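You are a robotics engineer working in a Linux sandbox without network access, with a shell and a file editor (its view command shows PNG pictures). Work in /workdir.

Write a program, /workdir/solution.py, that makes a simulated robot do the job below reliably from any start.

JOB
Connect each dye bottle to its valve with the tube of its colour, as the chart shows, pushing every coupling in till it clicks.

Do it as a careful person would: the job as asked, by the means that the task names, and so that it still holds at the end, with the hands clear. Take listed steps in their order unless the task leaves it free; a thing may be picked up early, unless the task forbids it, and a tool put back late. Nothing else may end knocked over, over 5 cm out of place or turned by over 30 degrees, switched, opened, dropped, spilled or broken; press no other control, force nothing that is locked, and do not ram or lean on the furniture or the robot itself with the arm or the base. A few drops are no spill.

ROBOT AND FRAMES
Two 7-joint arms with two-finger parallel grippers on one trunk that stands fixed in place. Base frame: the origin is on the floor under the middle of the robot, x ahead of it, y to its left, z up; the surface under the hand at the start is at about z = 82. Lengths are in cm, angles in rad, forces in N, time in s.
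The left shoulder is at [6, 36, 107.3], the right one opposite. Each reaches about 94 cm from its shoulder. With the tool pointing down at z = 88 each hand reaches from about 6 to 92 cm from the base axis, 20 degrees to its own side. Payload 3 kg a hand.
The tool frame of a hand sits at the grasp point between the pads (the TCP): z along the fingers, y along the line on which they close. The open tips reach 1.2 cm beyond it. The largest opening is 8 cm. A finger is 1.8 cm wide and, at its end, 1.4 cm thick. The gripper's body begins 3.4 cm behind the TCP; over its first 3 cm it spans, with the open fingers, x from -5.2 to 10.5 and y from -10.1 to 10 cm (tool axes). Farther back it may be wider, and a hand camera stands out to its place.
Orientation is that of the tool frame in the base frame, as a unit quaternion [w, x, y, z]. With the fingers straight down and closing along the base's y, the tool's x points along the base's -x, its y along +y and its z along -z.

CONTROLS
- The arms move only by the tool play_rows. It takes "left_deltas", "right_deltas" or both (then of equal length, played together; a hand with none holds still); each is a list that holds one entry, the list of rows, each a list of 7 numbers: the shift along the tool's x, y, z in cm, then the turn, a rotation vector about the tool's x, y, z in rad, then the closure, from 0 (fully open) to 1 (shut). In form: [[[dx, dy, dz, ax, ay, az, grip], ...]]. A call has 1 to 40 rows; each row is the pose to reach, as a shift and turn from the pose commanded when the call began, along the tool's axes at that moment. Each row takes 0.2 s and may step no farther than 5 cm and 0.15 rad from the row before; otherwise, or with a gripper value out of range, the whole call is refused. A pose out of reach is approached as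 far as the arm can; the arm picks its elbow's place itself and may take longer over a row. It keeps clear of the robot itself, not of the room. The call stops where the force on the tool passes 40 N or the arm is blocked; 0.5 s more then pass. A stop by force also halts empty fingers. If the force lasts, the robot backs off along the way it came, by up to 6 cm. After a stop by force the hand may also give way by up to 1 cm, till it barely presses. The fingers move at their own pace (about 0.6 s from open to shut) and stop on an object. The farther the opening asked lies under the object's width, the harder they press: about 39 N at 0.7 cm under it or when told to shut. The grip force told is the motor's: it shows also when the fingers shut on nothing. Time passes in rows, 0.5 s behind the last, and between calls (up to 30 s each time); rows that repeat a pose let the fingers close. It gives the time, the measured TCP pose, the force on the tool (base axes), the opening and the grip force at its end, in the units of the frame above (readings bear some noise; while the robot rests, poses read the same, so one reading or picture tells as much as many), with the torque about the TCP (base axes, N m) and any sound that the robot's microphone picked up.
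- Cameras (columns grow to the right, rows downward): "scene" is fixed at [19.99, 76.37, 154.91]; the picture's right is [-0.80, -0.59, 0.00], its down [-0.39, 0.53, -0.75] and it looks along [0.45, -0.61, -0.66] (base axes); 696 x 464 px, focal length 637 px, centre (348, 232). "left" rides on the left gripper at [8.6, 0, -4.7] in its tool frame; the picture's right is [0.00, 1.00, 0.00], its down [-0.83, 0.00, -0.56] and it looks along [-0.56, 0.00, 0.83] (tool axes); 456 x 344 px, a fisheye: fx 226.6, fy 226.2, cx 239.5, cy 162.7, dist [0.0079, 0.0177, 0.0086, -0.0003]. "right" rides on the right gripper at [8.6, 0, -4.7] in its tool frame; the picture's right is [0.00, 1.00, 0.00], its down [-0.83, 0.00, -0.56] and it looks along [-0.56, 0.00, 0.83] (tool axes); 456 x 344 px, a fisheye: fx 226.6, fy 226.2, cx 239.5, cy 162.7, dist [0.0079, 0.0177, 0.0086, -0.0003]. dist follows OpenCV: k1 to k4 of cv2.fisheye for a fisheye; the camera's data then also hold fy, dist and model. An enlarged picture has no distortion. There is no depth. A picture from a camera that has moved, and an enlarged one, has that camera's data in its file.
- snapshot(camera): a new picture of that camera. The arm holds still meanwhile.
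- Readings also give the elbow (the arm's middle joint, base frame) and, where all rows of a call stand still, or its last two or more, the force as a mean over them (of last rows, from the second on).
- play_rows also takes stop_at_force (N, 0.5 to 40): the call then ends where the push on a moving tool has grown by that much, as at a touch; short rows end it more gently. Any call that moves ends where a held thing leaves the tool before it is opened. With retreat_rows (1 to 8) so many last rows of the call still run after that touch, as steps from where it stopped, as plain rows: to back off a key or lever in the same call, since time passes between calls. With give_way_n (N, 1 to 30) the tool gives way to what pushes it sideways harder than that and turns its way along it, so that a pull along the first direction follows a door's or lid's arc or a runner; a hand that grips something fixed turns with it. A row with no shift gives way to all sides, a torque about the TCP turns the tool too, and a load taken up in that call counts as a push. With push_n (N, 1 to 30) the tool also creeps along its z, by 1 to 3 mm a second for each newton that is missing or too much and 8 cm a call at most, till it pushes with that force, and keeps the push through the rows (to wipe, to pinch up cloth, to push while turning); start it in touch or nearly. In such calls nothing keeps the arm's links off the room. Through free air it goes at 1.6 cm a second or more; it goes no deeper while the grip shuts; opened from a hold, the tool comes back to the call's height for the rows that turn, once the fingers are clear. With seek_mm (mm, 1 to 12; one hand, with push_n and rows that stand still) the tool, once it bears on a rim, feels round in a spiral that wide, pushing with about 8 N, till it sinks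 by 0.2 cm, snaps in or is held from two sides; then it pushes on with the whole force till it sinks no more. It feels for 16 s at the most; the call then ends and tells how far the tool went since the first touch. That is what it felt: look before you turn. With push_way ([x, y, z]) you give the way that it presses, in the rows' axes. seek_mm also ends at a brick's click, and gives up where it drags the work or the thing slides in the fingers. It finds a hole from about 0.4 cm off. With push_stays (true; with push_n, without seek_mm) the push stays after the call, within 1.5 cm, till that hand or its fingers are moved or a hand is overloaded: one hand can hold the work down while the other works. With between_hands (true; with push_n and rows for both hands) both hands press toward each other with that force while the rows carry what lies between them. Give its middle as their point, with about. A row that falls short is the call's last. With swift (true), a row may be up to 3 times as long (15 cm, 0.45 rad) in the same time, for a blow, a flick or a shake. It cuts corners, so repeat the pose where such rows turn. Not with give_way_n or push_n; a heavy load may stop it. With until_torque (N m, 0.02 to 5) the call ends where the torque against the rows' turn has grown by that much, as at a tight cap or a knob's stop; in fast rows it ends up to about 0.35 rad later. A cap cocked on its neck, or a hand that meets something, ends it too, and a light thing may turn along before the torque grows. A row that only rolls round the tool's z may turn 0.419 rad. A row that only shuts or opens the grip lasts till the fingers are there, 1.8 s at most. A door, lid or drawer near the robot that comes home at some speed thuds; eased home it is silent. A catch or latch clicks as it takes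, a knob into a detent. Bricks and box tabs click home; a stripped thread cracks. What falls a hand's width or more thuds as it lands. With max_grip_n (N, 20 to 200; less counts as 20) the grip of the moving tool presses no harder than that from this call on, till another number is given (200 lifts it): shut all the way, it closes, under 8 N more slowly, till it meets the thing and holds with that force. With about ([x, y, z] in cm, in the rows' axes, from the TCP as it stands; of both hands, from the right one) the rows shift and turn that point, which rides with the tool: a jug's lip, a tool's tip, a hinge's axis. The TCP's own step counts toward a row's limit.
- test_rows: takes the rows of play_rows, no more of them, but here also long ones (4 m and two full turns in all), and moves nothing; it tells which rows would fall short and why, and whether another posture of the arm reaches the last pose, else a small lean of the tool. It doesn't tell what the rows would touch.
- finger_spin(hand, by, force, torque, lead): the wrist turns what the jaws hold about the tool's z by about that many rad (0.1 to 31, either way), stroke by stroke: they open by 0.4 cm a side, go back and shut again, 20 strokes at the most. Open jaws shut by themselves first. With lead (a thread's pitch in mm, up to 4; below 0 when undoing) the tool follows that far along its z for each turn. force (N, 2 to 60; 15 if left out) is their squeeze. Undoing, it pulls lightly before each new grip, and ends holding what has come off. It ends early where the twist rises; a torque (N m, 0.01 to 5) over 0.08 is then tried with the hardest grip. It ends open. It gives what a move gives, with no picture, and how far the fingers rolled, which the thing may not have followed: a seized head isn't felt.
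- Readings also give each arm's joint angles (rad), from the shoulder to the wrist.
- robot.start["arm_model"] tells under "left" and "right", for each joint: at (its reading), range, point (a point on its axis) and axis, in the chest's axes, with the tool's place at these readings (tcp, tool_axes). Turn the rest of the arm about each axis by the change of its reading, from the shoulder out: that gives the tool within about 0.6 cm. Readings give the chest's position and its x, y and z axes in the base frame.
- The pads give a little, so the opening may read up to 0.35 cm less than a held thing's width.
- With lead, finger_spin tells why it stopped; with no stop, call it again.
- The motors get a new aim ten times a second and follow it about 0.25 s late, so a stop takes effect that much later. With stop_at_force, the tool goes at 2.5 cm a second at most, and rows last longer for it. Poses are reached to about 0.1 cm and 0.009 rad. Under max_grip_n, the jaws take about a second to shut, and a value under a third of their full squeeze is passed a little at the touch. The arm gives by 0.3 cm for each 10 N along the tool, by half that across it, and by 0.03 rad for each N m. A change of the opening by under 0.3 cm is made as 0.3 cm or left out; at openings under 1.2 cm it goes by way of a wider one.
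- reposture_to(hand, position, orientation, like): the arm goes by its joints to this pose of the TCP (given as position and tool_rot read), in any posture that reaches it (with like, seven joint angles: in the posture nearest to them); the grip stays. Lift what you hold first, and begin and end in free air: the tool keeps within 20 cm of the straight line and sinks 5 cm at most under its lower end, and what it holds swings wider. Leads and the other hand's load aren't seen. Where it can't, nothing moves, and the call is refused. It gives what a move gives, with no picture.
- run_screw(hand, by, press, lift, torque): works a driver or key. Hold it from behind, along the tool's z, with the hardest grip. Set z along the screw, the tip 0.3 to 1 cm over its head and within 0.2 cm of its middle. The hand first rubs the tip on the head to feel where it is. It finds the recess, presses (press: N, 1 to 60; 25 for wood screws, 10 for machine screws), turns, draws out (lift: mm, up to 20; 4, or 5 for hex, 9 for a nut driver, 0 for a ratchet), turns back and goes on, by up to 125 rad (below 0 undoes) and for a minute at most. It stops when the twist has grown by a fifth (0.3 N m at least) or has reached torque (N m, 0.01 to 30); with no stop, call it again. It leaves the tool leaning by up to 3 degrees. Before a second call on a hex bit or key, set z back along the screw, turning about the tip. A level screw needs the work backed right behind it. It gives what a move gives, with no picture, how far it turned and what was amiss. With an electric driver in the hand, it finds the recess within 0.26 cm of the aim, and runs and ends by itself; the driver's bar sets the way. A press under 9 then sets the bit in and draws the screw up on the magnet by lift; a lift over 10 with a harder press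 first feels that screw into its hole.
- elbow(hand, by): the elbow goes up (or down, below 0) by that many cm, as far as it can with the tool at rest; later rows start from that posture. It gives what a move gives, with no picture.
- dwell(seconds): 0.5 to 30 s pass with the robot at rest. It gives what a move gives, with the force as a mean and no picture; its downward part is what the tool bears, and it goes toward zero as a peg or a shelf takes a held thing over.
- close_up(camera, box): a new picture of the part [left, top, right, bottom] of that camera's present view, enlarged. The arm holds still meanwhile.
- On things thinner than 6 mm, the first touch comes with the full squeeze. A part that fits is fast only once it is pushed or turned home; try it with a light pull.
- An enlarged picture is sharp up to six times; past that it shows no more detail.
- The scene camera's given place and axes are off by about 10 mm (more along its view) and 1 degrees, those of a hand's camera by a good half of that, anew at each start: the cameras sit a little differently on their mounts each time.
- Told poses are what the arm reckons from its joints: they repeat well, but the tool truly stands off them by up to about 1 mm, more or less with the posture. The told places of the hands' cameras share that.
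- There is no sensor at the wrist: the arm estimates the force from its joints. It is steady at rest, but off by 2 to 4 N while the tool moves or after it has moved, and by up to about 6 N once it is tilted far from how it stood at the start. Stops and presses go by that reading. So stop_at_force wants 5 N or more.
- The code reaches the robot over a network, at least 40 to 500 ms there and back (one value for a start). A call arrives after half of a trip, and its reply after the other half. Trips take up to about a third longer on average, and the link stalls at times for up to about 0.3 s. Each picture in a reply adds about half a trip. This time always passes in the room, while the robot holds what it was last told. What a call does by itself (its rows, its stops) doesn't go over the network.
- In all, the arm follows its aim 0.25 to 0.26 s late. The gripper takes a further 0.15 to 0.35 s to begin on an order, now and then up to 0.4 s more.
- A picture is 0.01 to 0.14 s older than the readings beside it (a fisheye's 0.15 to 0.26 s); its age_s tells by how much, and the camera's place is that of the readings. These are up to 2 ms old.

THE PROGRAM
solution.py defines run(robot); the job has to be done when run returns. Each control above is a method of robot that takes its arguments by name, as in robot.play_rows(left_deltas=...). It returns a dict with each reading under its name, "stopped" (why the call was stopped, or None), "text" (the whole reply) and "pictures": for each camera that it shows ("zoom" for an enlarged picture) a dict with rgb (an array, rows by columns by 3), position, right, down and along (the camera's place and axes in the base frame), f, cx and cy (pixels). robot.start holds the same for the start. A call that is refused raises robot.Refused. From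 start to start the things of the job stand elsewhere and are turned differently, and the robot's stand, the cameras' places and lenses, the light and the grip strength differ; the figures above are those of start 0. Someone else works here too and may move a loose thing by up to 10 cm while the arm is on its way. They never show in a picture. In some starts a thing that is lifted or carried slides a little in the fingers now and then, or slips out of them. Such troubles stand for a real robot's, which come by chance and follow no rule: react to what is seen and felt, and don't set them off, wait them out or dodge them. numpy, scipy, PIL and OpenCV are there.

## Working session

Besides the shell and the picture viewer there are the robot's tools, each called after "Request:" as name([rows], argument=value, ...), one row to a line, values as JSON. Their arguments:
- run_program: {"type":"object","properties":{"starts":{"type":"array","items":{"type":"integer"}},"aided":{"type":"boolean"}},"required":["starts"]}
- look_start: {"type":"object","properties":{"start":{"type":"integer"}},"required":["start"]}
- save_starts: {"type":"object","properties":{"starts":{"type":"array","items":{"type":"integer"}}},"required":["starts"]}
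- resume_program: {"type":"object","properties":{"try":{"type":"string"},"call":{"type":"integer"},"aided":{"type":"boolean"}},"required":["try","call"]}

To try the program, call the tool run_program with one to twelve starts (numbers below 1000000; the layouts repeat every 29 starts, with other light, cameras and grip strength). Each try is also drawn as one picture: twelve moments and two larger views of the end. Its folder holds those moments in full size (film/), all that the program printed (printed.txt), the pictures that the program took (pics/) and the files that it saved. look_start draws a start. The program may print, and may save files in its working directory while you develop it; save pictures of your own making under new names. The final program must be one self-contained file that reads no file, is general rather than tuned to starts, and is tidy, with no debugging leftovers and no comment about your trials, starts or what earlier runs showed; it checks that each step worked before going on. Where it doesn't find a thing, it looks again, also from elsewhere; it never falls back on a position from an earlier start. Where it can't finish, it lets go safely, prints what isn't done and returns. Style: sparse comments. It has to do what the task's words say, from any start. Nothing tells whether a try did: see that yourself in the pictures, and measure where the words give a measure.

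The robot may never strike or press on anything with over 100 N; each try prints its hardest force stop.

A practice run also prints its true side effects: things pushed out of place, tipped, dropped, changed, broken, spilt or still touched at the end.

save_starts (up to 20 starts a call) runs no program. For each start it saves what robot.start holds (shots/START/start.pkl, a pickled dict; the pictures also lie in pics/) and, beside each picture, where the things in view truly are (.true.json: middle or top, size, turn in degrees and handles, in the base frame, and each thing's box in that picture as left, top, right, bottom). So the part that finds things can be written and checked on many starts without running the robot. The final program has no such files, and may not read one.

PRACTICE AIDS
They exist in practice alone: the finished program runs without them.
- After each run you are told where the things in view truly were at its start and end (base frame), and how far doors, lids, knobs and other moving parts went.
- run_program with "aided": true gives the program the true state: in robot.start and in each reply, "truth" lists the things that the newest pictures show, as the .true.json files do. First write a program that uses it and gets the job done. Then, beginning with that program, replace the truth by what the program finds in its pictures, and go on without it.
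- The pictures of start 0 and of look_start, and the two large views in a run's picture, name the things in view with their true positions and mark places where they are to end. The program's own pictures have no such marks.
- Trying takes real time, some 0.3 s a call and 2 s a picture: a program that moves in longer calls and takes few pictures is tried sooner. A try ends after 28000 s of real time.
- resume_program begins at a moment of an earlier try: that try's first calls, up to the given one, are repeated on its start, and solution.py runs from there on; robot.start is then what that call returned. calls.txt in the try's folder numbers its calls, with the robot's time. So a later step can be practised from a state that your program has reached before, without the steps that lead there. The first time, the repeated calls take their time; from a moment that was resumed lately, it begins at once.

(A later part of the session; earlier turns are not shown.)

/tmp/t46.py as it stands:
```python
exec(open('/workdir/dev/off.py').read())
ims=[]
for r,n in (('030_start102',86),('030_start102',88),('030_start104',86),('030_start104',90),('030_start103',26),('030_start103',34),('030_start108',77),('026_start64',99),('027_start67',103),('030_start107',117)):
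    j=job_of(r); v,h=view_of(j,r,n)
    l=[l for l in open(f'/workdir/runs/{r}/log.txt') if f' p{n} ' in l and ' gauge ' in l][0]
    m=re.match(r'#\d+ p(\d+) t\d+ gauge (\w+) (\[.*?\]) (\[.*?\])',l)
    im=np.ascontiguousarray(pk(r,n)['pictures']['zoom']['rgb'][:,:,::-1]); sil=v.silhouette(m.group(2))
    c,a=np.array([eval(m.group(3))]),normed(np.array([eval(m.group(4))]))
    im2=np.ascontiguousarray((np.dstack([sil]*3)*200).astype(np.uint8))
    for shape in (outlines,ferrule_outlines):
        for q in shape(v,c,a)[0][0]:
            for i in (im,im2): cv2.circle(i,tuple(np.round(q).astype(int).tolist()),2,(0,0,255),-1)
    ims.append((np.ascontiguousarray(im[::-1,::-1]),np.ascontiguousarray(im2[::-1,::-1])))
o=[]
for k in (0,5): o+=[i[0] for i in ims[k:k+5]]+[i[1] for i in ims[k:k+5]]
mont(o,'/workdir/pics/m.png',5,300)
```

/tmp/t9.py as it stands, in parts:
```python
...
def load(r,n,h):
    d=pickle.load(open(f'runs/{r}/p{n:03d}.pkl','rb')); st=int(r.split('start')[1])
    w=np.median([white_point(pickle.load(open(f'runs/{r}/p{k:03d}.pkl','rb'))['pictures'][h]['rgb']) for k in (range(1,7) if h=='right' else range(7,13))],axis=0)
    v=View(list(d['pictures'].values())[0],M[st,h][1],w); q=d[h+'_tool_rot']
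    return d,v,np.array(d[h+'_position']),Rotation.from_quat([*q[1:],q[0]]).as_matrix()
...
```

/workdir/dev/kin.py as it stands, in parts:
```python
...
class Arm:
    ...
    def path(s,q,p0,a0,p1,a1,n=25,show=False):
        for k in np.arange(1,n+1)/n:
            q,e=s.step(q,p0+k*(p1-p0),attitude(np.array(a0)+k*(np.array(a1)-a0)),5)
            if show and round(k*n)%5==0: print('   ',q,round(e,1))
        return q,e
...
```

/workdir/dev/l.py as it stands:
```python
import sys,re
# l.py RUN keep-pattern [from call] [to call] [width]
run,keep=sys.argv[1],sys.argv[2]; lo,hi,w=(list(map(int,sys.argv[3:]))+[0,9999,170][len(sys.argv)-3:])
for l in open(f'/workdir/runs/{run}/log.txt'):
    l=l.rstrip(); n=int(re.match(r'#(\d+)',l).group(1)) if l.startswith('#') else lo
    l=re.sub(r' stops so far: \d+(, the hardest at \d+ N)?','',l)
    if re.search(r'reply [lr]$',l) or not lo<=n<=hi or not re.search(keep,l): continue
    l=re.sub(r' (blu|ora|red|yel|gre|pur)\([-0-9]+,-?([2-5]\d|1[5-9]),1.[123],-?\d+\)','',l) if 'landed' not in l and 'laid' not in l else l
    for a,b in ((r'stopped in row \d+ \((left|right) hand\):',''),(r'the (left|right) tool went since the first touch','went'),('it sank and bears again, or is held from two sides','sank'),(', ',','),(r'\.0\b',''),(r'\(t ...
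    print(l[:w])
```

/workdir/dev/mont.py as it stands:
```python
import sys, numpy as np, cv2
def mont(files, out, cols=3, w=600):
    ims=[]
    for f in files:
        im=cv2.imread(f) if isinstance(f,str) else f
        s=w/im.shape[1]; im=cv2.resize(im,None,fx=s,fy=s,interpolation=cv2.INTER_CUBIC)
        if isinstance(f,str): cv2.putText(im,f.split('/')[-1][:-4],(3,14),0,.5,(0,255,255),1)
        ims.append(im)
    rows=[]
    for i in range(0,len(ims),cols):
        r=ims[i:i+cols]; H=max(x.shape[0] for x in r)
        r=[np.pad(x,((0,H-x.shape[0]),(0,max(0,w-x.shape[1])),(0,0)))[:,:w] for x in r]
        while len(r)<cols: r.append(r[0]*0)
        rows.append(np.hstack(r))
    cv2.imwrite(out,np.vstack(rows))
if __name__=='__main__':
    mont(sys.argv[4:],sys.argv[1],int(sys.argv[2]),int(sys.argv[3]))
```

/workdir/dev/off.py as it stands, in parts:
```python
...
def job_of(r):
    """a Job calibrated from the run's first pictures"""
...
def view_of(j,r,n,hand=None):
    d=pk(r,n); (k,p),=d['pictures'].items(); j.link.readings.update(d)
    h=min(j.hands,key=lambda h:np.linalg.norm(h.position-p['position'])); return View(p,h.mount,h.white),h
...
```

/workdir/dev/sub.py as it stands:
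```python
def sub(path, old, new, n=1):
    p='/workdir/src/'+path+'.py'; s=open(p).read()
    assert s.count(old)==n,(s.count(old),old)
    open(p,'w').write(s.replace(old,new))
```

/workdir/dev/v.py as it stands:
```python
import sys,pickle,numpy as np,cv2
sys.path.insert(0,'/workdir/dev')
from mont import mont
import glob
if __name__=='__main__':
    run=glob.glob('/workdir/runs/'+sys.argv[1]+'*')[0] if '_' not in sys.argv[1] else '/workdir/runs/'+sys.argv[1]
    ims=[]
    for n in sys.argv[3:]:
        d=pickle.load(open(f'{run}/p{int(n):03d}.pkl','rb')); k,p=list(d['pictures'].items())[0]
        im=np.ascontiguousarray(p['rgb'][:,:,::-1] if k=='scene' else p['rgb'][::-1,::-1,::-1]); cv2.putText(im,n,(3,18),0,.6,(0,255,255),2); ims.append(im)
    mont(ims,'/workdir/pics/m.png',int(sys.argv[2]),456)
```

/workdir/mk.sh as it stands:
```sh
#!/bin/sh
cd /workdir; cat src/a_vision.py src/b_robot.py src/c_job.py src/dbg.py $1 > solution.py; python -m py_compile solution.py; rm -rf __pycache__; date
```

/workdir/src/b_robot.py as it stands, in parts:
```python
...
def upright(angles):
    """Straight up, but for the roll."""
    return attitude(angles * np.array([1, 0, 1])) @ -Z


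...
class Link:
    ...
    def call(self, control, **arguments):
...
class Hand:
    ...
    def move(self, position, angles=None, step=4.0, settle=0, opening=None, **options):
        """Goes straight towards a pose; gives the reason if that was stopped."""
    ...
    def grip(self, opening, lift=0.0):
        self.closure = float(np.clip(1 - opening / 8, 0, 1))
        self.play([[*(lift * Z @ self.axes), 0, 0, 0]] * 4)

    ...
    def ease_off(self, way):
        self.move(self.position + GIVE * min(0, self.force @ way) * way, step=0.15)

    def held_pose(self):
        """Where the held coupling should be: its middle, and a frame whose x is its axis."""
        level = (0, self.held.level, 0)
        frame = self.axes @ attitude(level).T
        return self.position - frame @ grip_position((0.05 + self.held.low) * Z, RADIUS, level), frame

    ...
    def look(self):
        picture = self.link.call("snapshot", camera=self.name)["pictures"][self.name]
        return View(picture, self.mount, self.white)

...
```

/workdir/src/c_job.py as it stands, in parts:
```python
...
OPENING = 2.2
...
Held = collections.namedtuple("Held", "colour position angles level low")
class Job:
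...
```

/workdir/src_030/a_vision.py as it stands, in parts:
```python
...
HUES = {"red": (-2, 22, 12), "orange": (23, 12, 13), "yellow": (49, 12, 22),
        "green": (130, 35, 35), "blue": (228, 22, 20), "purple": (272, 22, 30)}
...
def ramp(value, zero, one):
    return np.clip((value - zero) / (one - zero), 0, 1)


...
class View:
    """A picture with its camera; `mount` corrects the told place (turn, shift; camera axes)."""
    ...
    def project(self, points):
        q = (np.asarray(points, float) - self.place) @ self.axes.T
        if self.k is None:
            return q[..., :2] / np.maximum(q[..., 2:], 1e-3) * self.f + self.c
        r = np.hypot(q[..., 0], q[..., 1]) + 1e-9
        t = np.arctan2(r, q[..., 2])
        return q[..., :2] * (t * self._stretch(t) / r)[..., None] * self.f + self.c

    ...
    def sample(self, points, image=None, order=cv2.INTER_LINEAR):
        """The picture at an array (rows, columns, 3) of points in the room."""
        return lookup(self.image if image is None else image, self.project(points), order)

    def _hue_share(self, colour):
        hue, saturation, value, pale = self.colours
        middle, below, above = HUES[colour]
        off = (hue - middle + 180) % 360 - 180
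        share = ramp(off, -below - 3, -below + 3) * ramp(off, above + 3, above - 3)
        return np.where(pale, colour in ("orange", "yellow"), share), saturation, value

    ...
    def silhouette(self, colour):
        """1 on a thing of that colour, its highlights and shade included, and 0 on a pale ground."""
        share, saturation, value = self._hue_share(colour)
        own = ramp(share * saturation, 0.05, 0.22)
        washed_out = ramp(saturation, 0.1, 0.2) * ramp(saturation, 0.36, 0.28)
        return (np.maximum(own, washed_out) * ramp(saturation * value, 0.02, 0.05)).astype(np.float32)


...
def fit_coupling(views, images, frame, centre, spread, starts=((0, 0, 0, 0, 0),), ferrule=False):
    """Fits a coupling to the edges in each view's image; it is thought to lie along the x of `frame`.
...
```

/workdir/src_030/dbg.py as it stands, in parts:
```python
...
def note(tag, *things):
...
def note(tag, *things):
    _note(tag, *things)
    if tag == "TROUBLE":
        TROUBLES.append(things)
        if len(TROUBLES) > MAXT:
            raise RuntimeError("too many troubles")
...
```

```bash
cd /workdir && nproc && cat > /tmp/t48.py <<'E'
exec(open('/workdir/dev/off.py').read())
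import multiprocessing as mp
cv2.setNumThreads(1)
G=pickle.load(open('/tmp/G.pkl','rb'))
def sil2(self,colour):
    hue,saturation,value,pale=self.colours
    share=np.maximum(ramp(np.abs((hue-HUES[colour][0]+180)%360-180),38,30),self._hue_share(colour)[0])
    own = ramp(share * saturation, 0.05, 0.22)
    washed_out = ramp(saturation, 0.1, 0.2) * ramp(saturation, 0.36, 0.28)
    return (np.maximum(own, washed_out) * ramp(saturation * value, 0.02, 0.05)).astype(np.float32)
def one(g):
    s,e,dev,shown,st,n,col,_,r=g
    r=r.strip('/').split('/')[-1]
    try:
        j=job_of(r); v,h=view_of(j,r,n)
    except Exception as x: return None
    l=[l for l in open(f'/workdir/runs/{r}/log.txt') if f' p{n} ' in l and ' gauge ' in l][0]
    m=re.match(r'#\d+ p(\d+) t\d+ gauge (\w+) (\[.*?\]) (\[.*?\])',l); p=-np.degrees(np.arcsin(eval(m.group(4))[2])); tp=p-e
    h.yaw=0; h.held=Held(col,None,None,np.radians(p-dev),0)
    out=[]
    for sil in (v.silhouette(col),sil2(v,col)):
        middle,frame=h.held_pose()
        middle, axis, shown = fit_coupling([v], [sil], frame, middle,[0.5, 0.06, 0.25, 0.04, 0.15], ferrule=True,starts=[(0, 0, 0, 0, 0), (0, 0, -0.3, 0, 0.15), (0, 0, 0.5, 0, -0.2)])
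        out+=[-np.degrees(np.arcsin(axis[2]))-tp,shown]
    return (st,n,col,e,*out)
for r in {g[-1].strip('/').split('/')[-1] for g in G}:
    try: job_of(r)
    except Exception as x: print('no job',r)
G=[g for g in G if not(g[1]>24.5 and g[6]=='yellow') and g[6] in('yellow','orange','red')]
with mp.Pool(4) as P: R=[x for x in P.map(one,G) if x]
A=np.array([x[3:] for x in R]); print(len(R),np.percentile(A,[2,16,50,84,98],axis=0).round(2))
for x in R:
    if max(abs(x[4]),abs(x[6]))>2.2 or x[7]<.65: print(x[:3],np.round(x[3:],2))
E
time python /tmp/t48.py
```

```text
2
212 [[-1.37 -7.83  0.51 -4.91  0.56]
 [-0.88 -0.94  0.75 -0.97  0.74]
 [-0.29 -0.38  0.81 -0.42  0.81]
 [ 0.1   0.13  0.88  0.09  0.87]
 [ 5.72  5.9   0.96  1.05  0.95]]
('33', 19, 'yellow') [ 0.86 -1.22  0.52 -0.93  0.56]
('33', 21, 'yellow') [-0.74 -1.    0.58 -0.44  0.6 ]
('33', 29, 'yellow') [-0.11  0.03  0.71 -1.17  0.57]
('33', 37, 'yellow') [6.2  6.36 0.66 0.19 0.67]
('33', 39, 'yellow') [ 0.06  3.79  0.68 -0.44  0.65]
('33', 110, 'orange') [-0.53 -0.84  0.81 10.76  0.85]
('47', 89, 'orange') [2.58 2.77 1.   1.19 0.98]
('64', 99, 'orange') [3.74 3.76 0.99 0.89 0.85]
('67', 103, 'orange') [3.74 3.78 0.8  0.78 0.81]
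('69', 57, 'red') [8.86 9.71 0.86 5.25 0.79]
('72', 23, 'yellow') [-0.52 -0.33  0.67 -0.71  0.63]
('75', 50, 'red') [7.63 7.78 0.73 6.81 0.73]
('100', 20, 'yellow') [-0.29  0.1   0.49 -0.92  0.49]
('100', 26, 'yellow') [ -0.28 -29.2    0.42 -28.9    0.4 ]
('100', 48, 'red') [ -0.11 -10.55   0.74  -5.73   0.86]
('100', 54, 'red') [ 0.1  -9.46  0.41 -9.75  0.34]
('100', 101, 'orange') [ -1.46 -23.4    0.48 -12.6    0.65]
('103', 26, 'yellow') [ 8.    7.5   0.51 -0.52  0.86]
('103', 34, 'yellow') [ 6.66  6.46  0.56 -0.15  0.87]
('103', 36, 'yellow') [ 4.    4.27  0.51 -0.28  0.84]
('104', 20, 'yellow') [-0.7  -0.9   0.66 -0.91  0.63]
('107', 117, 'orange') [-45.56 -45.75   0.54 -45.44   0.55]
real	2m9.838s
user	3m51.307s
sys	0m0.813s
```

```bash
cd /workdir && cat > /tmp/e3.py <<'E'
import sys; sys.path.insert(0,'/workdir/dev')
from sub import sub
sub('a_vision','''        share, saturation, value = self._hue_share(colour)
        own = ramp(share * saturation, 0.05, 0.22)
''','''        share, saturation, value = self._hue_share(colour)
        own = ramp(np.maximum(share, ramp(self._hue_gap(colour), 36, 30)) * saturation, 0.05, 0.22)
''')
sub('a_vision','''    def _hue_share(self, colour):
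        hue, saturation, value, pale = self.colours
        middle, below, above = HUES[colour]
        off = (hue - middle + 180) % 360 - 180
''','''    def _hue_off(self, colour):
        return (self.colours[0] - HUES[colour][0] + 180) % 360 - 180

    def _hue_share(self, colour):
        _, saturation, value, pale = self.colours
        _, below, above = HUES[colour]
        off = self._hue_off(colour)
''')
sub('a_vision','self._hue_gap(colour)','np.abs(self._hue_off(colour))')
sub('a_vision','''        share, hue, saturation, value = (self.sample(top, image.astype(np.float32), cv2.INTER_NEAREST)
                                         for image in (self._hue_share(colour)[0], *self.colours[:3]))
        foreign = (share < 0.5) & (np.abs((hue - HUES[colour][0] + 180) % 360 - 180) > 20)
''','''        off, share, saturation, value = (self.sample(top, image.astype(np.float32), cv2.INTER_NEAREST)
                                         for image in (self._hue_off(colour), *self._hue_share(colour)))
        foreign = (share < 0.5) & (np.abs(off) > 20)
''')
sub('c_job','[-6.8, between, 9]','[-9.2, between, 9]')
E
python /tmp/e3.py; sed -i "s/^for r,n in .*/for r,n in (('026_start33',110),('026_start33',108),('026_start33',29),('026_start33',19),('030_start100',20),('030_start104',20),('027_start72',23),('026_start47',89),('030_start107',102),('030_start108',86)):/" /tmp/t46.py; python /tmp/t46.py
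```

```text
(no output)
```

View /workdir/pics/m.png

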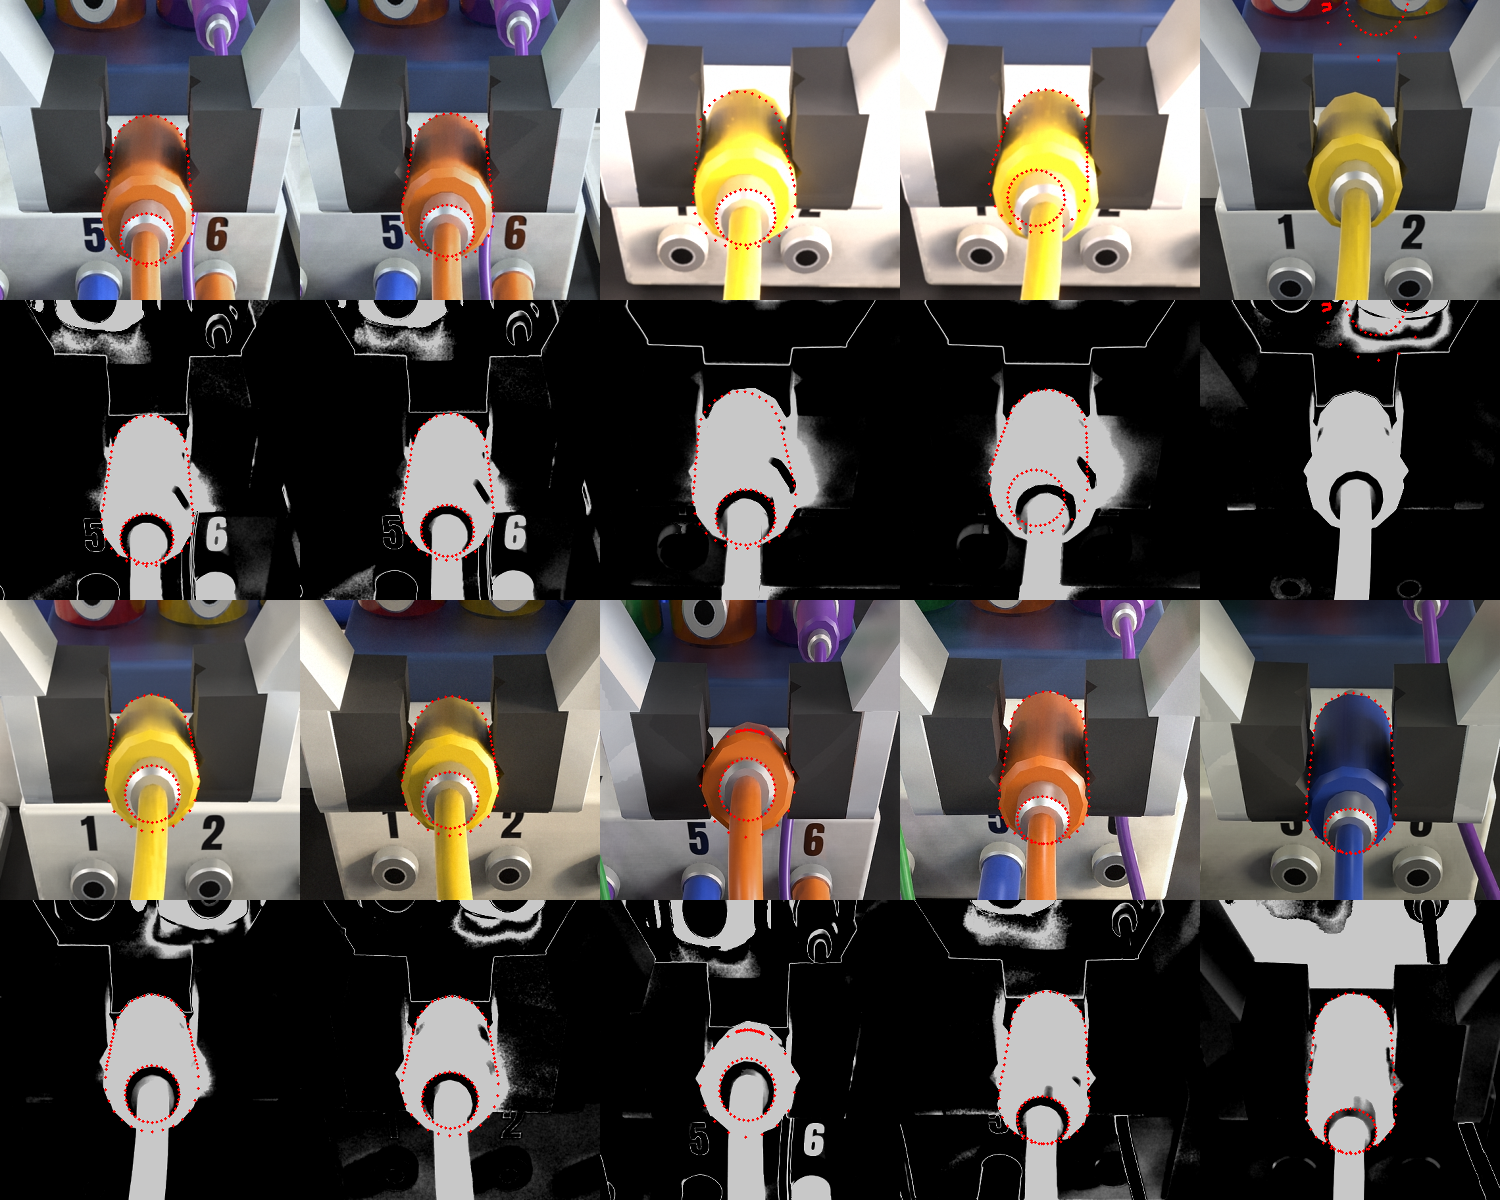

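```bash
cd /workdir && cat > /tmp/e4.py <<'E'
import sys; sys.path.insert(0,'/workdir/dev')
from sub import sub
sub('c_job','[-9.2, between, 9]','[-10, between, 9]')
sub('c_job','''        middle, axis, shown = fit_coupling([view], [view.silhouette(colour)], frame, middle,
                                           [0.5, 0.06, 0.25, 0.04, 0.15], ferrule=True,
                                           starts=[(0, 0, 0, 0, 0), (0, 0, -0.3, 0, 0.15), (0, 0, 0.5, 0, -0.2)])
''','''        starts = [(0, 0, up, 0, pitch) for up, pitch in ((0, 0), (-0.3, 0.15), (0, 0.25), (0.5, -0.2))]
        middle, axis, shown = fit_coupling([view], [view.silhouette(colour)], frame, middle,
                                           [0.5, 0.06, 0.25, 0.04, 0.15], starts, ferrule=True)
''')
E
python /tmp/e4.py; for r in 030_start102 030_start107 026_start63; do n=$(grep -m1 "no longer in its" runs/$r/log.txt | sed 's/#\([0-9]*\).*/\1/'); echo $r $n; python dev/l.py $r "." $((n-26)) $n 190; done; echo; for r in runs/026* runs/027* runs/030*; do grep -A14 "ADVANCE orange 5 left" $r/log.txt | grep " pressed\| in " | tail -1 | cut -c1-150 | sed "s/^/$(basename $r) /"; done
```

```text
030_start102 685
#668 p108 t1275 track [.47,-.32,-.06] -1.17 [10] 2 4 False
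#670 p109 t1276 inside 5 orange [55.84,-13.99,84.51] [.96,-.16,-.23] .85 [-.98,-.16,-.18] TRUE ([56.6,-13.7,83.7],-10,7)
#673 p109 t1282 width .22
#673 p109 t1282 TROUBLE the orange tube is not in the fingers as it should be ora(-13,-25,.6,-59) ora(-3,-10,.8,-9) [[-.168,-.607,-.122,2.601,-.017,.955,-.271],[.126,.319,.23,2.41,-.454,.168
#681 p110 t1296 posture right [-.305,-.531,-.141,2.543,.021,.948,-.442] [-.127,-.55,-.302,2.541,-.089,.949,-.353] [.08,.03,.01]
#683 p111 t1300 track [.04,.01,0] -1.11 [10] 2 4 False
#685 p112 t1303 inside 5 orange [55.64,-13.94,84.56] [.93,-.14,-.35] .49 [-1.22,-.13,-.12] TRUE ([56.8,-13.7,83.2],-10,13)
#685 p112 t1303 TROUBLE the orange coupling is no longer in its socket ora(-13,-25,.6,-59) ora(-3,-10,1.1,-10) [[-.168,-.607,-.122,2.601,-.017,.955,-.269],[-.009,.168,.4,2.381,-.22,.346,.607
030_start107 593
#567 p100 t1102 landed [-12.51,-22.68,10.08] [-1.08,.25,0] ora(-12,-23,11.9,-62) ora(-12,-27,.6,-54)
#569 p101 t1105 track [-.05,.01,0] -1.41 [5,10] 2 5 False
#571 p102 t1107 gauge orange [62.76,-11.05,92.81] [.99,-.02,-.1] .77 [.65,.13,-.76] [.99,0,.15] 1.29 TRUE ([63.2,-11.1,92.7],-1,7)
#571 p102 t1107 lean .1 .1
#576 p102 t1116 aim [-.02,.1,0] orange [65.39,-13.48,85.63] socket [69.11,-13.46,84.69] [.49,.963,.325,1.201,-.398,.963,.873] TRUE ([66.3,-13.4,84.7],-1,2)
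#577 p102 t1119 in [.13,.04,.02] [-2.5,1.9,.8] orange [66.13,-13.48,85.65] TRUE ([67.1,-13.4,84.7],-1,2)
#578 p102 t1123 pressed [.37,.04,.01] [-7,2.2,.7] orange [66.37,-13.48,85.64] TRUE ([67.3,-13.4,84.7],-1,2)
#579 p102 t1127 pressed [.41,.04,0] [-9,4.2,.7] orange [66.41,-13.49,85.63] TRUE ([67.4,-13.4,84.7],-1,2)
#589 p104 t1148 track [0,0,-.11] -1.41 [] 2 4 False
#591 p105 t1150 track [.05,.04,-.11] -1.27 [5,10] 2 6 False
#593 p106 t1152 inside 5 orange [65.94,-13.25,84.52] [.97,-.02,-.25] .75 [-.65,.1,-.07] TRUE ([66.9,-13.3,83.7],0,10)
#593 p106 t1152 TROUBLE the orange coupling is no longer in its socket ora(-12,-27,.7,-58) ora(-2,-10,1.7,0) [[-.148,-.611,-.143,2.601,-.031,.96,-.258],[.131,.387,.227,2.039,-.178,.468,.511]
026_start63 570
#544 p81 t1026 gauge orange [43.23,-6.07,92.69] [.97,0,-.24] .82 [.44,.17,-.78] [1,.01,.01] 1.32 TRUE ([43.6,-6.2,92.6],-1,15)
#549 p81 t1034 aim [-.01,.24,0] orange [46.19,-8.47,85.43] socket [49.82,-8.35,84.61] [.572,.45,.269,2.117,-.632,.499,1.34] TRUE ([47,-8.5,84.7],-1,1)
#550 p81 t1036 in True [.05,.11,-.05] [-2.8,-.4,-1.6] orange [46.84,-8.39,85.43] TRUE ([47.7,-8.4,84.6],-1,1)
#551 p81 t1041 pressed [.22,.09,-.08] [-6.9,1.1,-1.1] orange [47.01,-8.41,85.4] TRUE ([47.8,-8.4,84.6],0,1)
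#552 p81 t1045 pressed [.27,.08,-.08] [-7.3,2,-2] orange [47.06,-8.42,85.4] TRUE ([47.9,-8.4,84.6],0,1)
#554 p81 t1047 aim [-.01,.24,0] orange [46.15,-8.54,85.63] socket [49.82,-8.35,84.61] [.576,.447,.265,2.121,-.627,.496,1.335] TRUE ([47,-8.6,84.8],0,1)
#555 p81 t1050 in True [-.09,.03,.2] [-3.2,-.7,-.9] orange [46.7,-8.47,85.68] TRUE ([47.5,-8.5,84.9],-1,1)
#556 p81 t1054 pressed [.1,.02,.02] [-7.9,0,-3.1] orange [46.89,-8.48,85.5] TRUE ([47.7,-8.5,84.7],0,1)
#557 p81 t1058 pressed [.61,-.1,.06] [-8,-2.3,-3.1] orange [47.4,-8.6,85.54] TRUE ([48.2,-8.6,84.7],-1,3)
#566 p82 t1074 posture left [.063,-.627,-.452,2.564,-.227,.97,-.227] [-.103,-.592,-.302,2.569,-.112,.955,-.316] [-.02,-.01,-.01]
#568 p83 t1078 track [.26,-.15,-.05] .23 [5] 2 4 False
#570 p84 t1080 inside 5 orange [49,-8.48,84.58] [1,-.02,-.03] .35 [1.41,.03,.03] TRUE ([46.9,-9.2,82.8],-9,4)
#570 p84 t1080 TROUBLE the orange coupling is no longer in its socket ora(-3,-11,.8,-9) [[-.103,-.592,-.302,2.567,-.113,.955,-.316],[-.096,.03,.663,2.566,-.229,.293,.782]]

026_start31 #545 p83 t1033 pressed [0.72, 0.01, -0.04] [-7.2, 2.3, -1.3] orange [63.75, -19.35, 85.32] TRUE ([64.4, -19.3, 84.6], 1.0, 0)
026_start34 #537 p80 t993 pressed [0.58, 0.04, 0.02] [-7.0, 2.3, 1.9] orange [46.9, -8.56, 85.31] TRUE ([47.7, -8.6, 84.6], 0.0, 0)
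026_start42 #571 p83 t1150 pressed [0.34, -0.05, 0.04] [-8.3, -1.5, 2.3] orange [47.09, -3.53, 85.38] TRUE ([47.9, -3.5, 84.6], 0.0, 1)
026_start49 #536 p81 t1119 pressed [0.78, -0.06, 0.02] [-8.3, 2.7, 1.2] orange [66.95, -13.69, 85.38] TRUE ([67.8, -13.6, 84.6], 0.0, 1)
026_start59 #602 p87 t1287 pressed [0.66, -0.09, -0.04] [-7.0, 0.0, 1.5] orange [58.68, -13.81, 85.31] TRUE ([59.7, -13.8, 84.6], 3.0, 0)
026_start61 #558 p86 t1264 pressed [0.65, 0.06, -0.03] [-9.5, 4.1, 2.7] orange [62.08, -13.45, 85.56] TRUE ([62.8, -13.4, 84.6], 0.0, 1)
026_start63 #556 p81 t1054 pressed [0.1, 0.02, 0.02] [-7.9, 0.0, -3.1] orange [46.89, -8.48, 85.5] TRUE ([47.7, -8.5, 84.7], 0.0, 1)
026_start64 #563 p84 t1140 pressed [0.59, -0.07, 0.07] [-8.2, 1.7, 1.7] orange [57.1, -13.64, 85.37] TRUE ([58.0, -13.6, 84.6], 0.0, -1)
027_start67 #542 p86 t1034 pressed [0.7, 0.0, 0.02] [-8.3, 0.7, -0.7] orange [57.25, -3.62, 85.4] TRUE ([58.3, -3.6, 84.6], 1.0, 1)
027_start73 #557 p86 t1068 pressed [1.01, -0.12, -0.03] [-7.7, -0.2, 0.3] orange [56.96, -13.8, 85.4] TRUE ([57.9, -13.8, 84.6], 0.0, 0)
027_start74 #584 p87 t1167 pressed [0.67, -0.02, -0.03] [-10.7, 2.5, 4.2] orange [62.64, -8.82, 85.28] TRUE ([63.5, -8.8, 84.6], 2.0, 0)
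027_start77 #563 p83 t1123 pressed [0.72, 0.01, 0.03] [-11.2, 3.2, -0.2] orange [52.57, -13.74, 85.31] TRUE ([53.4, -13.7, 84.6], 2.0, 1)
030_start100 #601 p101 t1225 pressed [0.53, -0.01, 0.04] [-10.3, 2.7, 0.9] orange [47.02, -3.52, 85.43] TRUE ([47.7, -3.6, 84.6], 0.0, 0)
030_start102 #658 p106 t1256 pressed [0.65, -0.0, -0.06] [-7.4, 1.8, -0.8] orange [56.68, -13.62, 85.28] TRUE ([57.4, -13.6, 84.6], -1.0, 0)
030_start104 #702 p109 t1350 pressed [0.67, -0.05, 0.02] [-8.3, -0.2, -0.6] orange [57.16, -7.73, 85.41] TRUE ([58.1, -7.8, 84.6], -5.0, 1)
030_start105 #674 p125 t1557 pressed [0.66, 0.03, 0.01] [-8.4, 3.6, 1.5] orange [63.91, -20.08, 85.47] TRUE ([64.7, -20.3, 84.6], -11.0, 1)
030_start106 #580 p101 t1194 pressed [0.71, -0.02, 0.02] [-7.0, 1.5, -1.0] orange [51.89, -13.57, 85.47] TRUE ([52.8, -13.6, 84.6], 1.0, 1)
030_start107 #657 p120 t1266 TROUBLE the orange coupling is no longer in its socket ora(-10,-27,0.7,-67) ora(-2,-7,1.0,4) [[-0.22, -0.614, -0.077, 2.608, 0.014, 0.
030_start108 #573 p102 t1144 pressed [0.59, -0.09, 0.03] [-6.5, -2.1, -0.1] orange [51.98, -13.73, 85.53] TRUE ([52.9, -13.6, 84.6], 1.0, 1)
```

```bash
cd /workdir && python dev/l.py 030_start102 "." 650 668 190; cat > src/x9.py <<'E'
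def run(robot):
    start = dict(robot.start); start.update(robot.dwell(seconds=0.5))
    start["pictures"] = {n: robot.snapshot(camera=n)["pictures"][n] for n in ("left", "right")}
    class R:
        def __getattr__(self, k): return start if k == "start" else getattr(robot, k)
    job = Job(R()); h = job.left; h.closure = 1.0; h.bench = 82.0
    def show(tag):
        h.look(); note(tag, "orange", h.position, h.force, h.opening)
        v = View(h.link.call("snapshot", camera="scene")["pictures"]["scene"]); u = v.project(np.array([55, -13.6, 87]))
        h.link.call("close_up", camera="scene", box=[int(u[0] - 60), int(u[1] - 45), int(u[0] + 60), int(u[1] + 45)])
    show("start")
    h.ease_off(X); show("eased")
    h.grip(OPENING); show("open")
    h.move(h.position + 1.5 * upright(h.angles), step=0.5); show("up1.5")
    for _ in range(3):
        h.move(h.position + 2.5 * Z, step=2, stop_at_force=8); show("up")
E
./mk.sh src/x9.py
```

```text
#650 p106 t1236 gauge orange [52.34,-11.3,93.2] [.97,-.02,-.23] .86 [.31,.09,-.5] [1,0,.02] 1.3 TRUE ([52.7,-11.4,92.9],-1,14)
#650 p106 t1236 lean .23 .23
#655 p106 t1244 aim [-.02,.23,0] orange [55.42,-13.54,85.31] socket [58.93,-13.58,84.74] [.436,.723,.421,1.7,-.693,.698,1.234] TRUE ([56.1,-13.5,84.6],-2,0)
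#656 p106 t1247 in [.21,-.02,-.01] [-3.8,-.9,-.6] orange [56.24,-13.63,85.33] TRUE ([57,-13.6,84.6],-2,0)
#657 p106 t1251 pressed [.5,.05,-.05] [-8.6,3.8,-.3] orange [56.53,-13.57,85.29] TRUE ([57.2,-13.6,84.6],-1,0)
#658 p106 t1256 pressed [.65,0,-.06] [-7.4,1.8,-.8] orange [56.68,-13.62,85.28] TRUE ([57.4,-13.6,84.6],-1,0)
#668 p108 t1275 track [.47,-.32,-.06] -1.17 [10] 2 4 False
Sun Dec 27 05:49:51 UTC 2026
```

Request:
resume_program(try="030_start102", call=658, aided=true)

```text
start 102: the program ran to its end; ended at 1269 s after 30 calls; force stops 0; side effects: none; picture: runs/035_start102/film.png
truly, at the start (base frame, cm): red tube middle [60.6, -33.3, 82.8]; red coupling middle [71.2, -32.6, 83.2], turned -98.0 degrees; red coupling middle [70.7, -36.6, 83.2], turned -97.0 degrees; yellow tube middle [53.1, 16.4, 82.8]; yellow coupling middle [63.6, 18.5, 83.2], turned -90.0 degrees; yellow coupling middle [63.6, 14.5, 83.2], turned -90.0 degrees; blue tube middle [53.0, 32.5, 82.8]; blue coupling middle [63.6, 34.5, 83.2], turned -90.0 degrees; blue coupling middle [63.6, 30.5, 83.2], turned -90.0 degrees; green tube middle [59.5, -41.2, 82.8]; green coupling middle [70.2, -40.6, 83.2], turned -98.0 degrees; green coupling middle [69.6, -44.5, 83.2], turned -97.0 degrees; orange tube middle [53.1, 24.4, 82.8]; orange coupling middle [63.6, 26.5, 83.2], turned -90.0 degrees; orange coupling middle [63.6, 22.5, 83.2], turned -90.0 degrees; purple tube middle [61.6, -25.4, 82.8]
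truly, at the end (base frame, cm): red tube middle [55.0, 6.5, 87.2]; red coupling middle [58.4, -1.0, 84.6], turned -91.0 degrees; red coupling middle [66.8, 7.2, 90.8], turned -91.0 degrees; yellow tube middle [55.3, 1.6, 84.8]; yellow coupling middle [58.5, 7.3, 84.6], turned -91.0 degrees; yellow coupling middle [66.8, 3.1, 90.8], turned -91.0 degrees; blue tube middle [55.2, -1.6, 86.4]; blue coupling middle [58.3, -9.4, 84.6], turned -91.0 degrees; blue coupling middle [66.7, -1.2, 90.8], turned -90.0 degrees; green tube middle [55.0, -3.5, 84.6]; green coupling middle [58.5, 3.2, 84.6], turned -91.0 degrees; green coupling middle [66.7, -5.3, 90.8], turned -91.0 degrees; orange tube middle [43.6, -15.1, 82.7]; orange coupling middle [56.6, -13.7, 83.8], turned -99.0 degrees; orange coupling middle [46.2, -27.7, 82.7], turned -148.0 degrees; purple tube middle [56.1, -13.1, 85.0]
```

```bash
cd /workdir && python dev/l.py 035_start102 "." 0 60 200; python dev/v.py 035_start102 4 1 7 10 13 3 9 12 15 16 19 18 21
```

```text
#1 p1 t1257 start orange [56.68,-13.61,85.28] [-7.4,1.8,-.8] 1.3 TRUE ([57.4,-13.6,84.6],-1,0)
#5 p4 t1258 eased orange [56.67,-13.61,85.28] [-6,1.9,-1] 1.3 TRUE ([57.4,-13.6,84.6],-1,0)
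#9 p7 t1261 open orange [56.51,-13.61,85.3] [-3.1,-1.6,-1.6] 2.2 TRUE ([57.1,-13.7,83.3],-8,6)
#13 p10 t1263 up1.5 orange [56.75,-13.69,86.83] [-1.3,-2,-2.2] 2.2 TRUE ([56.6,-13.7,83.8],-9,7)
#17 p13 t1265 up orange [56.74,-13.68,89.26] [-1.3,-2.6,-2.1] 2.2 TRUE ([56.6,-13.7,83.8],-9,7)
#21 p16 t1267 up orange [56.71,-13.68,91.82] [-1.6,-1,-1.3] 2.2 TRUE ([56.6,-13.7,83.8],-9,7)
#25 p19 t1269 up orange [56.75,-13.65,94.27] [-2.2,-1.2,1.4] 2.2 TRUE ([56.6,-13.7,83.8],-9,7)
```

View /workdir/pics/m.png

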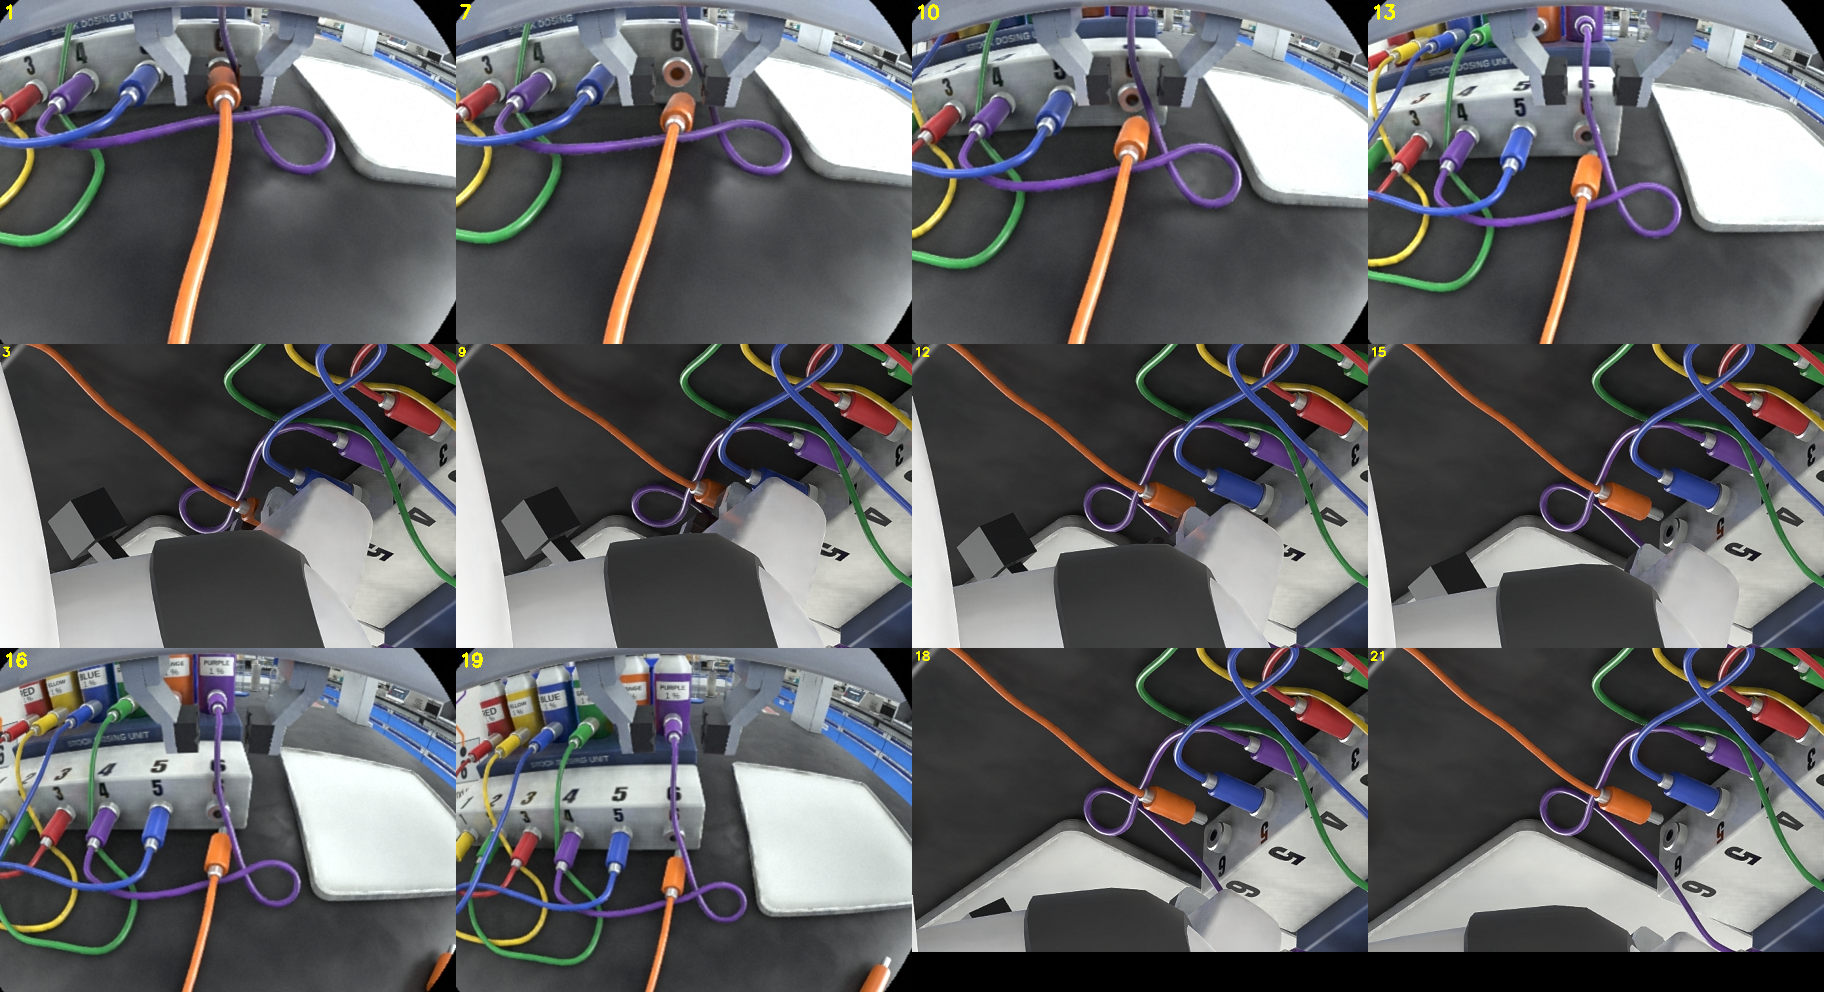

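```bash
cd /workdir && python dev/l.py 030_start107 "ADVANCE|TROUBLE|PLUGGED|laid|landed|gauge|GONE|LOOSE|pop" 550 1200 175; echo; python dev/l.py 026_start63 "ADVANCE|TROUBLE|PLUGGED|laid|landed" 565 700 175
```

```text
#552 p98 t1069 ADVANCE orange 5 left 0 .9 TRUE ([72,28.5,83.2],-1,0) ([71.9,24.6,83.2],-1,0)
#567 p100 t1102 landed [-12.51,-22.68,10.08] [-1.08,.25,0] ora(-12,-23,11.9,-62) ora(-12,-27,.6,-54)
#571 p102 t1107 gauge orange [62.76,-11.05,92.81] [.99,-.02,-.1] .77 [.65,.13,-.76] [.99,0,.15] 1.29 TRUE ([63.2,-11.1,92.7],-1,7)
#593 p106 t1152 TROUBLE the orange coupling is no longer in its socket ora(-12,-27,.7,-58) ora(-2,-10,1.7,0) [[-.148,-.611,-.143,2.601,-.031,.96,-.258],[.131,.387,.227,2.039,-
#601 p109 t1165 ADVANCE orange 5 right 0 1.81 TRUE ([66.9,-13.3,83.7],0,10) ([57.2,-29.7,82.7],-58,0)
#610 p110 t1180 TROUBLE the fingers don't get down to the orange tube ora(-12,-27,.7,-58) ora(-2,-10,1.7,0) [[-.148,-.611,-.143,2.601,-.031,.958,-.258],[-.021,.29,.136,2.396,-
#623 p113 t1207 ADVANCE orange 5 left 0 3.69 TRUE ([66.9,-13.3,83.7],0,10) ([57.2,-29.7,82.7],-58,0)
#638 p117 t1229 gauge orange [61.98,-11.06,92.37] [1,.04,-.06] .56 [.78,.21,-1.41] [.98,.09,.18] 1.29 TRUE ([62.8,-11.2,91.9],-4,49)
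#657 p120 t1266 TROUBLE the orange coupling is no longer in its socket ora(-10,-27,.7,-67) ora(-2,-7,1,4) [[-.22,-.614,-.077,2.608,.014,.953,-.293],[.052,.37,.316,2.084,-.274,
#665 p122 t1281 ADVANCE orange 5 right 0 2.39 TRUE ([65.7,-9.5,83],4,15) ([57.1,-29.3,82.7],-67,0)
#674 p123 t1293 TROUBLE the fingers don't get down to the orange tube ora(-10,-27,.7,-67) ora(-3,-7,.9,4) [[-.22,-.614,-.077,2.608,.014,.953,-.293],[.241,.536,.195,1.939,-.34,
#686 p126 t1318 ADVANCE orange 5 left 8.04 3.68 TRUE ([65.6,-9.5,82.9],4,12) ([57.1,-29.3,82.7],-67,0)
#704 p128 t1353 laid [-14.02,-22.54,-.9] ora(-6,-22,.8,-13) ora(-9,-32,.7,-29)
#711 p130 t1366 ADVANCE orange 5 right 0 .9 TRUE ([61.3,-23.7,82.8],-14,7) ([57.4,-33.5,82.7],-29,0)
#725 p134 t1387 gauge orange [61.51,-10.41,92.99] [.94,-.08,-.33] .8 [.37,.05,-.53] [1,-.01,-.08] 1.33 TRUE ([62,-10.5,92.8],-5,20)
#748 p135 t1436 PLUGGED 5 ora(-9,-29,.7,-59)
#750 p135 t1439 reply r heard: pop,thud
#751 p136 t1439 ADVANCE orange 10 right 0 2.87 TRUE ([67,-13,84.7],-5,2) ([57,-30.2,82.7],-71,0)
#760 p137 t1455 TROUBLE the fingers don't get down to the orange tube ora(-9,-28,.7,-71) [[-.093,-.628,-.201,2.608,-.08,.956,-.223],[.084,.3,.094,2.34,-.754,.572,2.068]]
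#783 p151 t1476 GONE 11
#787 p153 t1482 ADVANCE purple 11 right 0 1.81
#797 p154 t1498 TROUBLE the purple tube is not in the fingers as it should be ora(-10,-28,.7,-71) [[-.093,-.628,-.201,2.608,-.08,.956,-.223],[-.169,.627,.344,1.979,-.087,.229,
#809 p157 t1520 ADVANCE purple 11 right 0 2.41
#816 p158 t1536 TROUBLE the purple tube is not in the fingers as it should be ora(-10,-28,.7,-71) [[-.093,-.628,-.201,2.608,-.08,.956,-.223],[-.241,.71,.44,1.855,.012,.34,-.83
#828 p161 t1559 ADVANCE purple 11 right 0 3.26
#838 p162 t1576 TROUBLE the purple tube is not in the fingers as it should be ora(-10,-28,.7,-71) [[-.093,-.628,-.201,2.608,-.08,.956,-.223],[-.253,.749,.473,1.778,-.04,.435,-
#850 p165 t1597 ADVANCE purple 11 right 0 3.47
#860 p166 t1614 TROUBLE the purple tube is not in the fingers as it should be ora(-10,-28,.7,-71) [[-.093,-.628,-.199,2.608,-.08,.956,-.223],[-.272,.82,.518,1.653,-.051,.578,-
#872 p169 t1636 ADVANCE purple 11 right 8.97 3.8
#882 p170 t1653 TROUBLE the fingers don't get down to the purple tube ora(-10,-28,.7,-71) [[-.094,-.628,-.199,2.608,-.08,.956,-.223],[-.148,.553,.344,2.098,.11,.192,-.682]]
#891 p172 t1670 ADVANCE purple 11 right 7.08 3.62
#901 p173 t1688 TROUBLE the fingers don't get down to the purple tube ora(-10,-28,.7,-71) [[-.094,-.628,-.199,2.608,-.08,.956,-.223],[-.145,.592,.351,2.039,.058,.215,-.642]]
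#910 p175 t1705 ADVANCE orange 10 right 0 3.57 TRUE ([67,-13,84.6],-5,1) ([57,-30.2,82.7],-71,0)
#913 p176 t1710 TROUBLE the orange coupling is not as it seemed ora(-10,-28,.7,-71) [[-.094,-.628,-.199,2.608,-.08,.958,-.225],[.227,.372,.166,2.135,-.515,.351,.799]]

#570 p84 t1080 TROUBLE the orange coupling is no longer in its socket ora(-3,-11,.8,-9) [[-.103,-.592,-.302,2.567,-.113,.955,-.316],[-.096,.03,.663,2.566,-.229,.293,.782]]
#574 p85 t1087 ADVANCE orange 5 right 0 .57 TRUE ([46.9,-9.2,82.8],-9,4) ([37.1,-23.4,83.3],-56,3)
#588 p86 t1115 landed [-11.98,-22.74,10.14] [-1.05,.26,0] ora(-11,-24,11.9,-60) ora(-13,-25,1.2,-54)
#616 p89 t1170 PLUGGED 5
#619 p90 t1173 ADVANCE orange 10 right 0 0 TRUE ([49.5,-8.8,84.6],2,0) ([37.6,-23,83.3],-60,3)
#652 p94 t1238 PLUGGED 10
```

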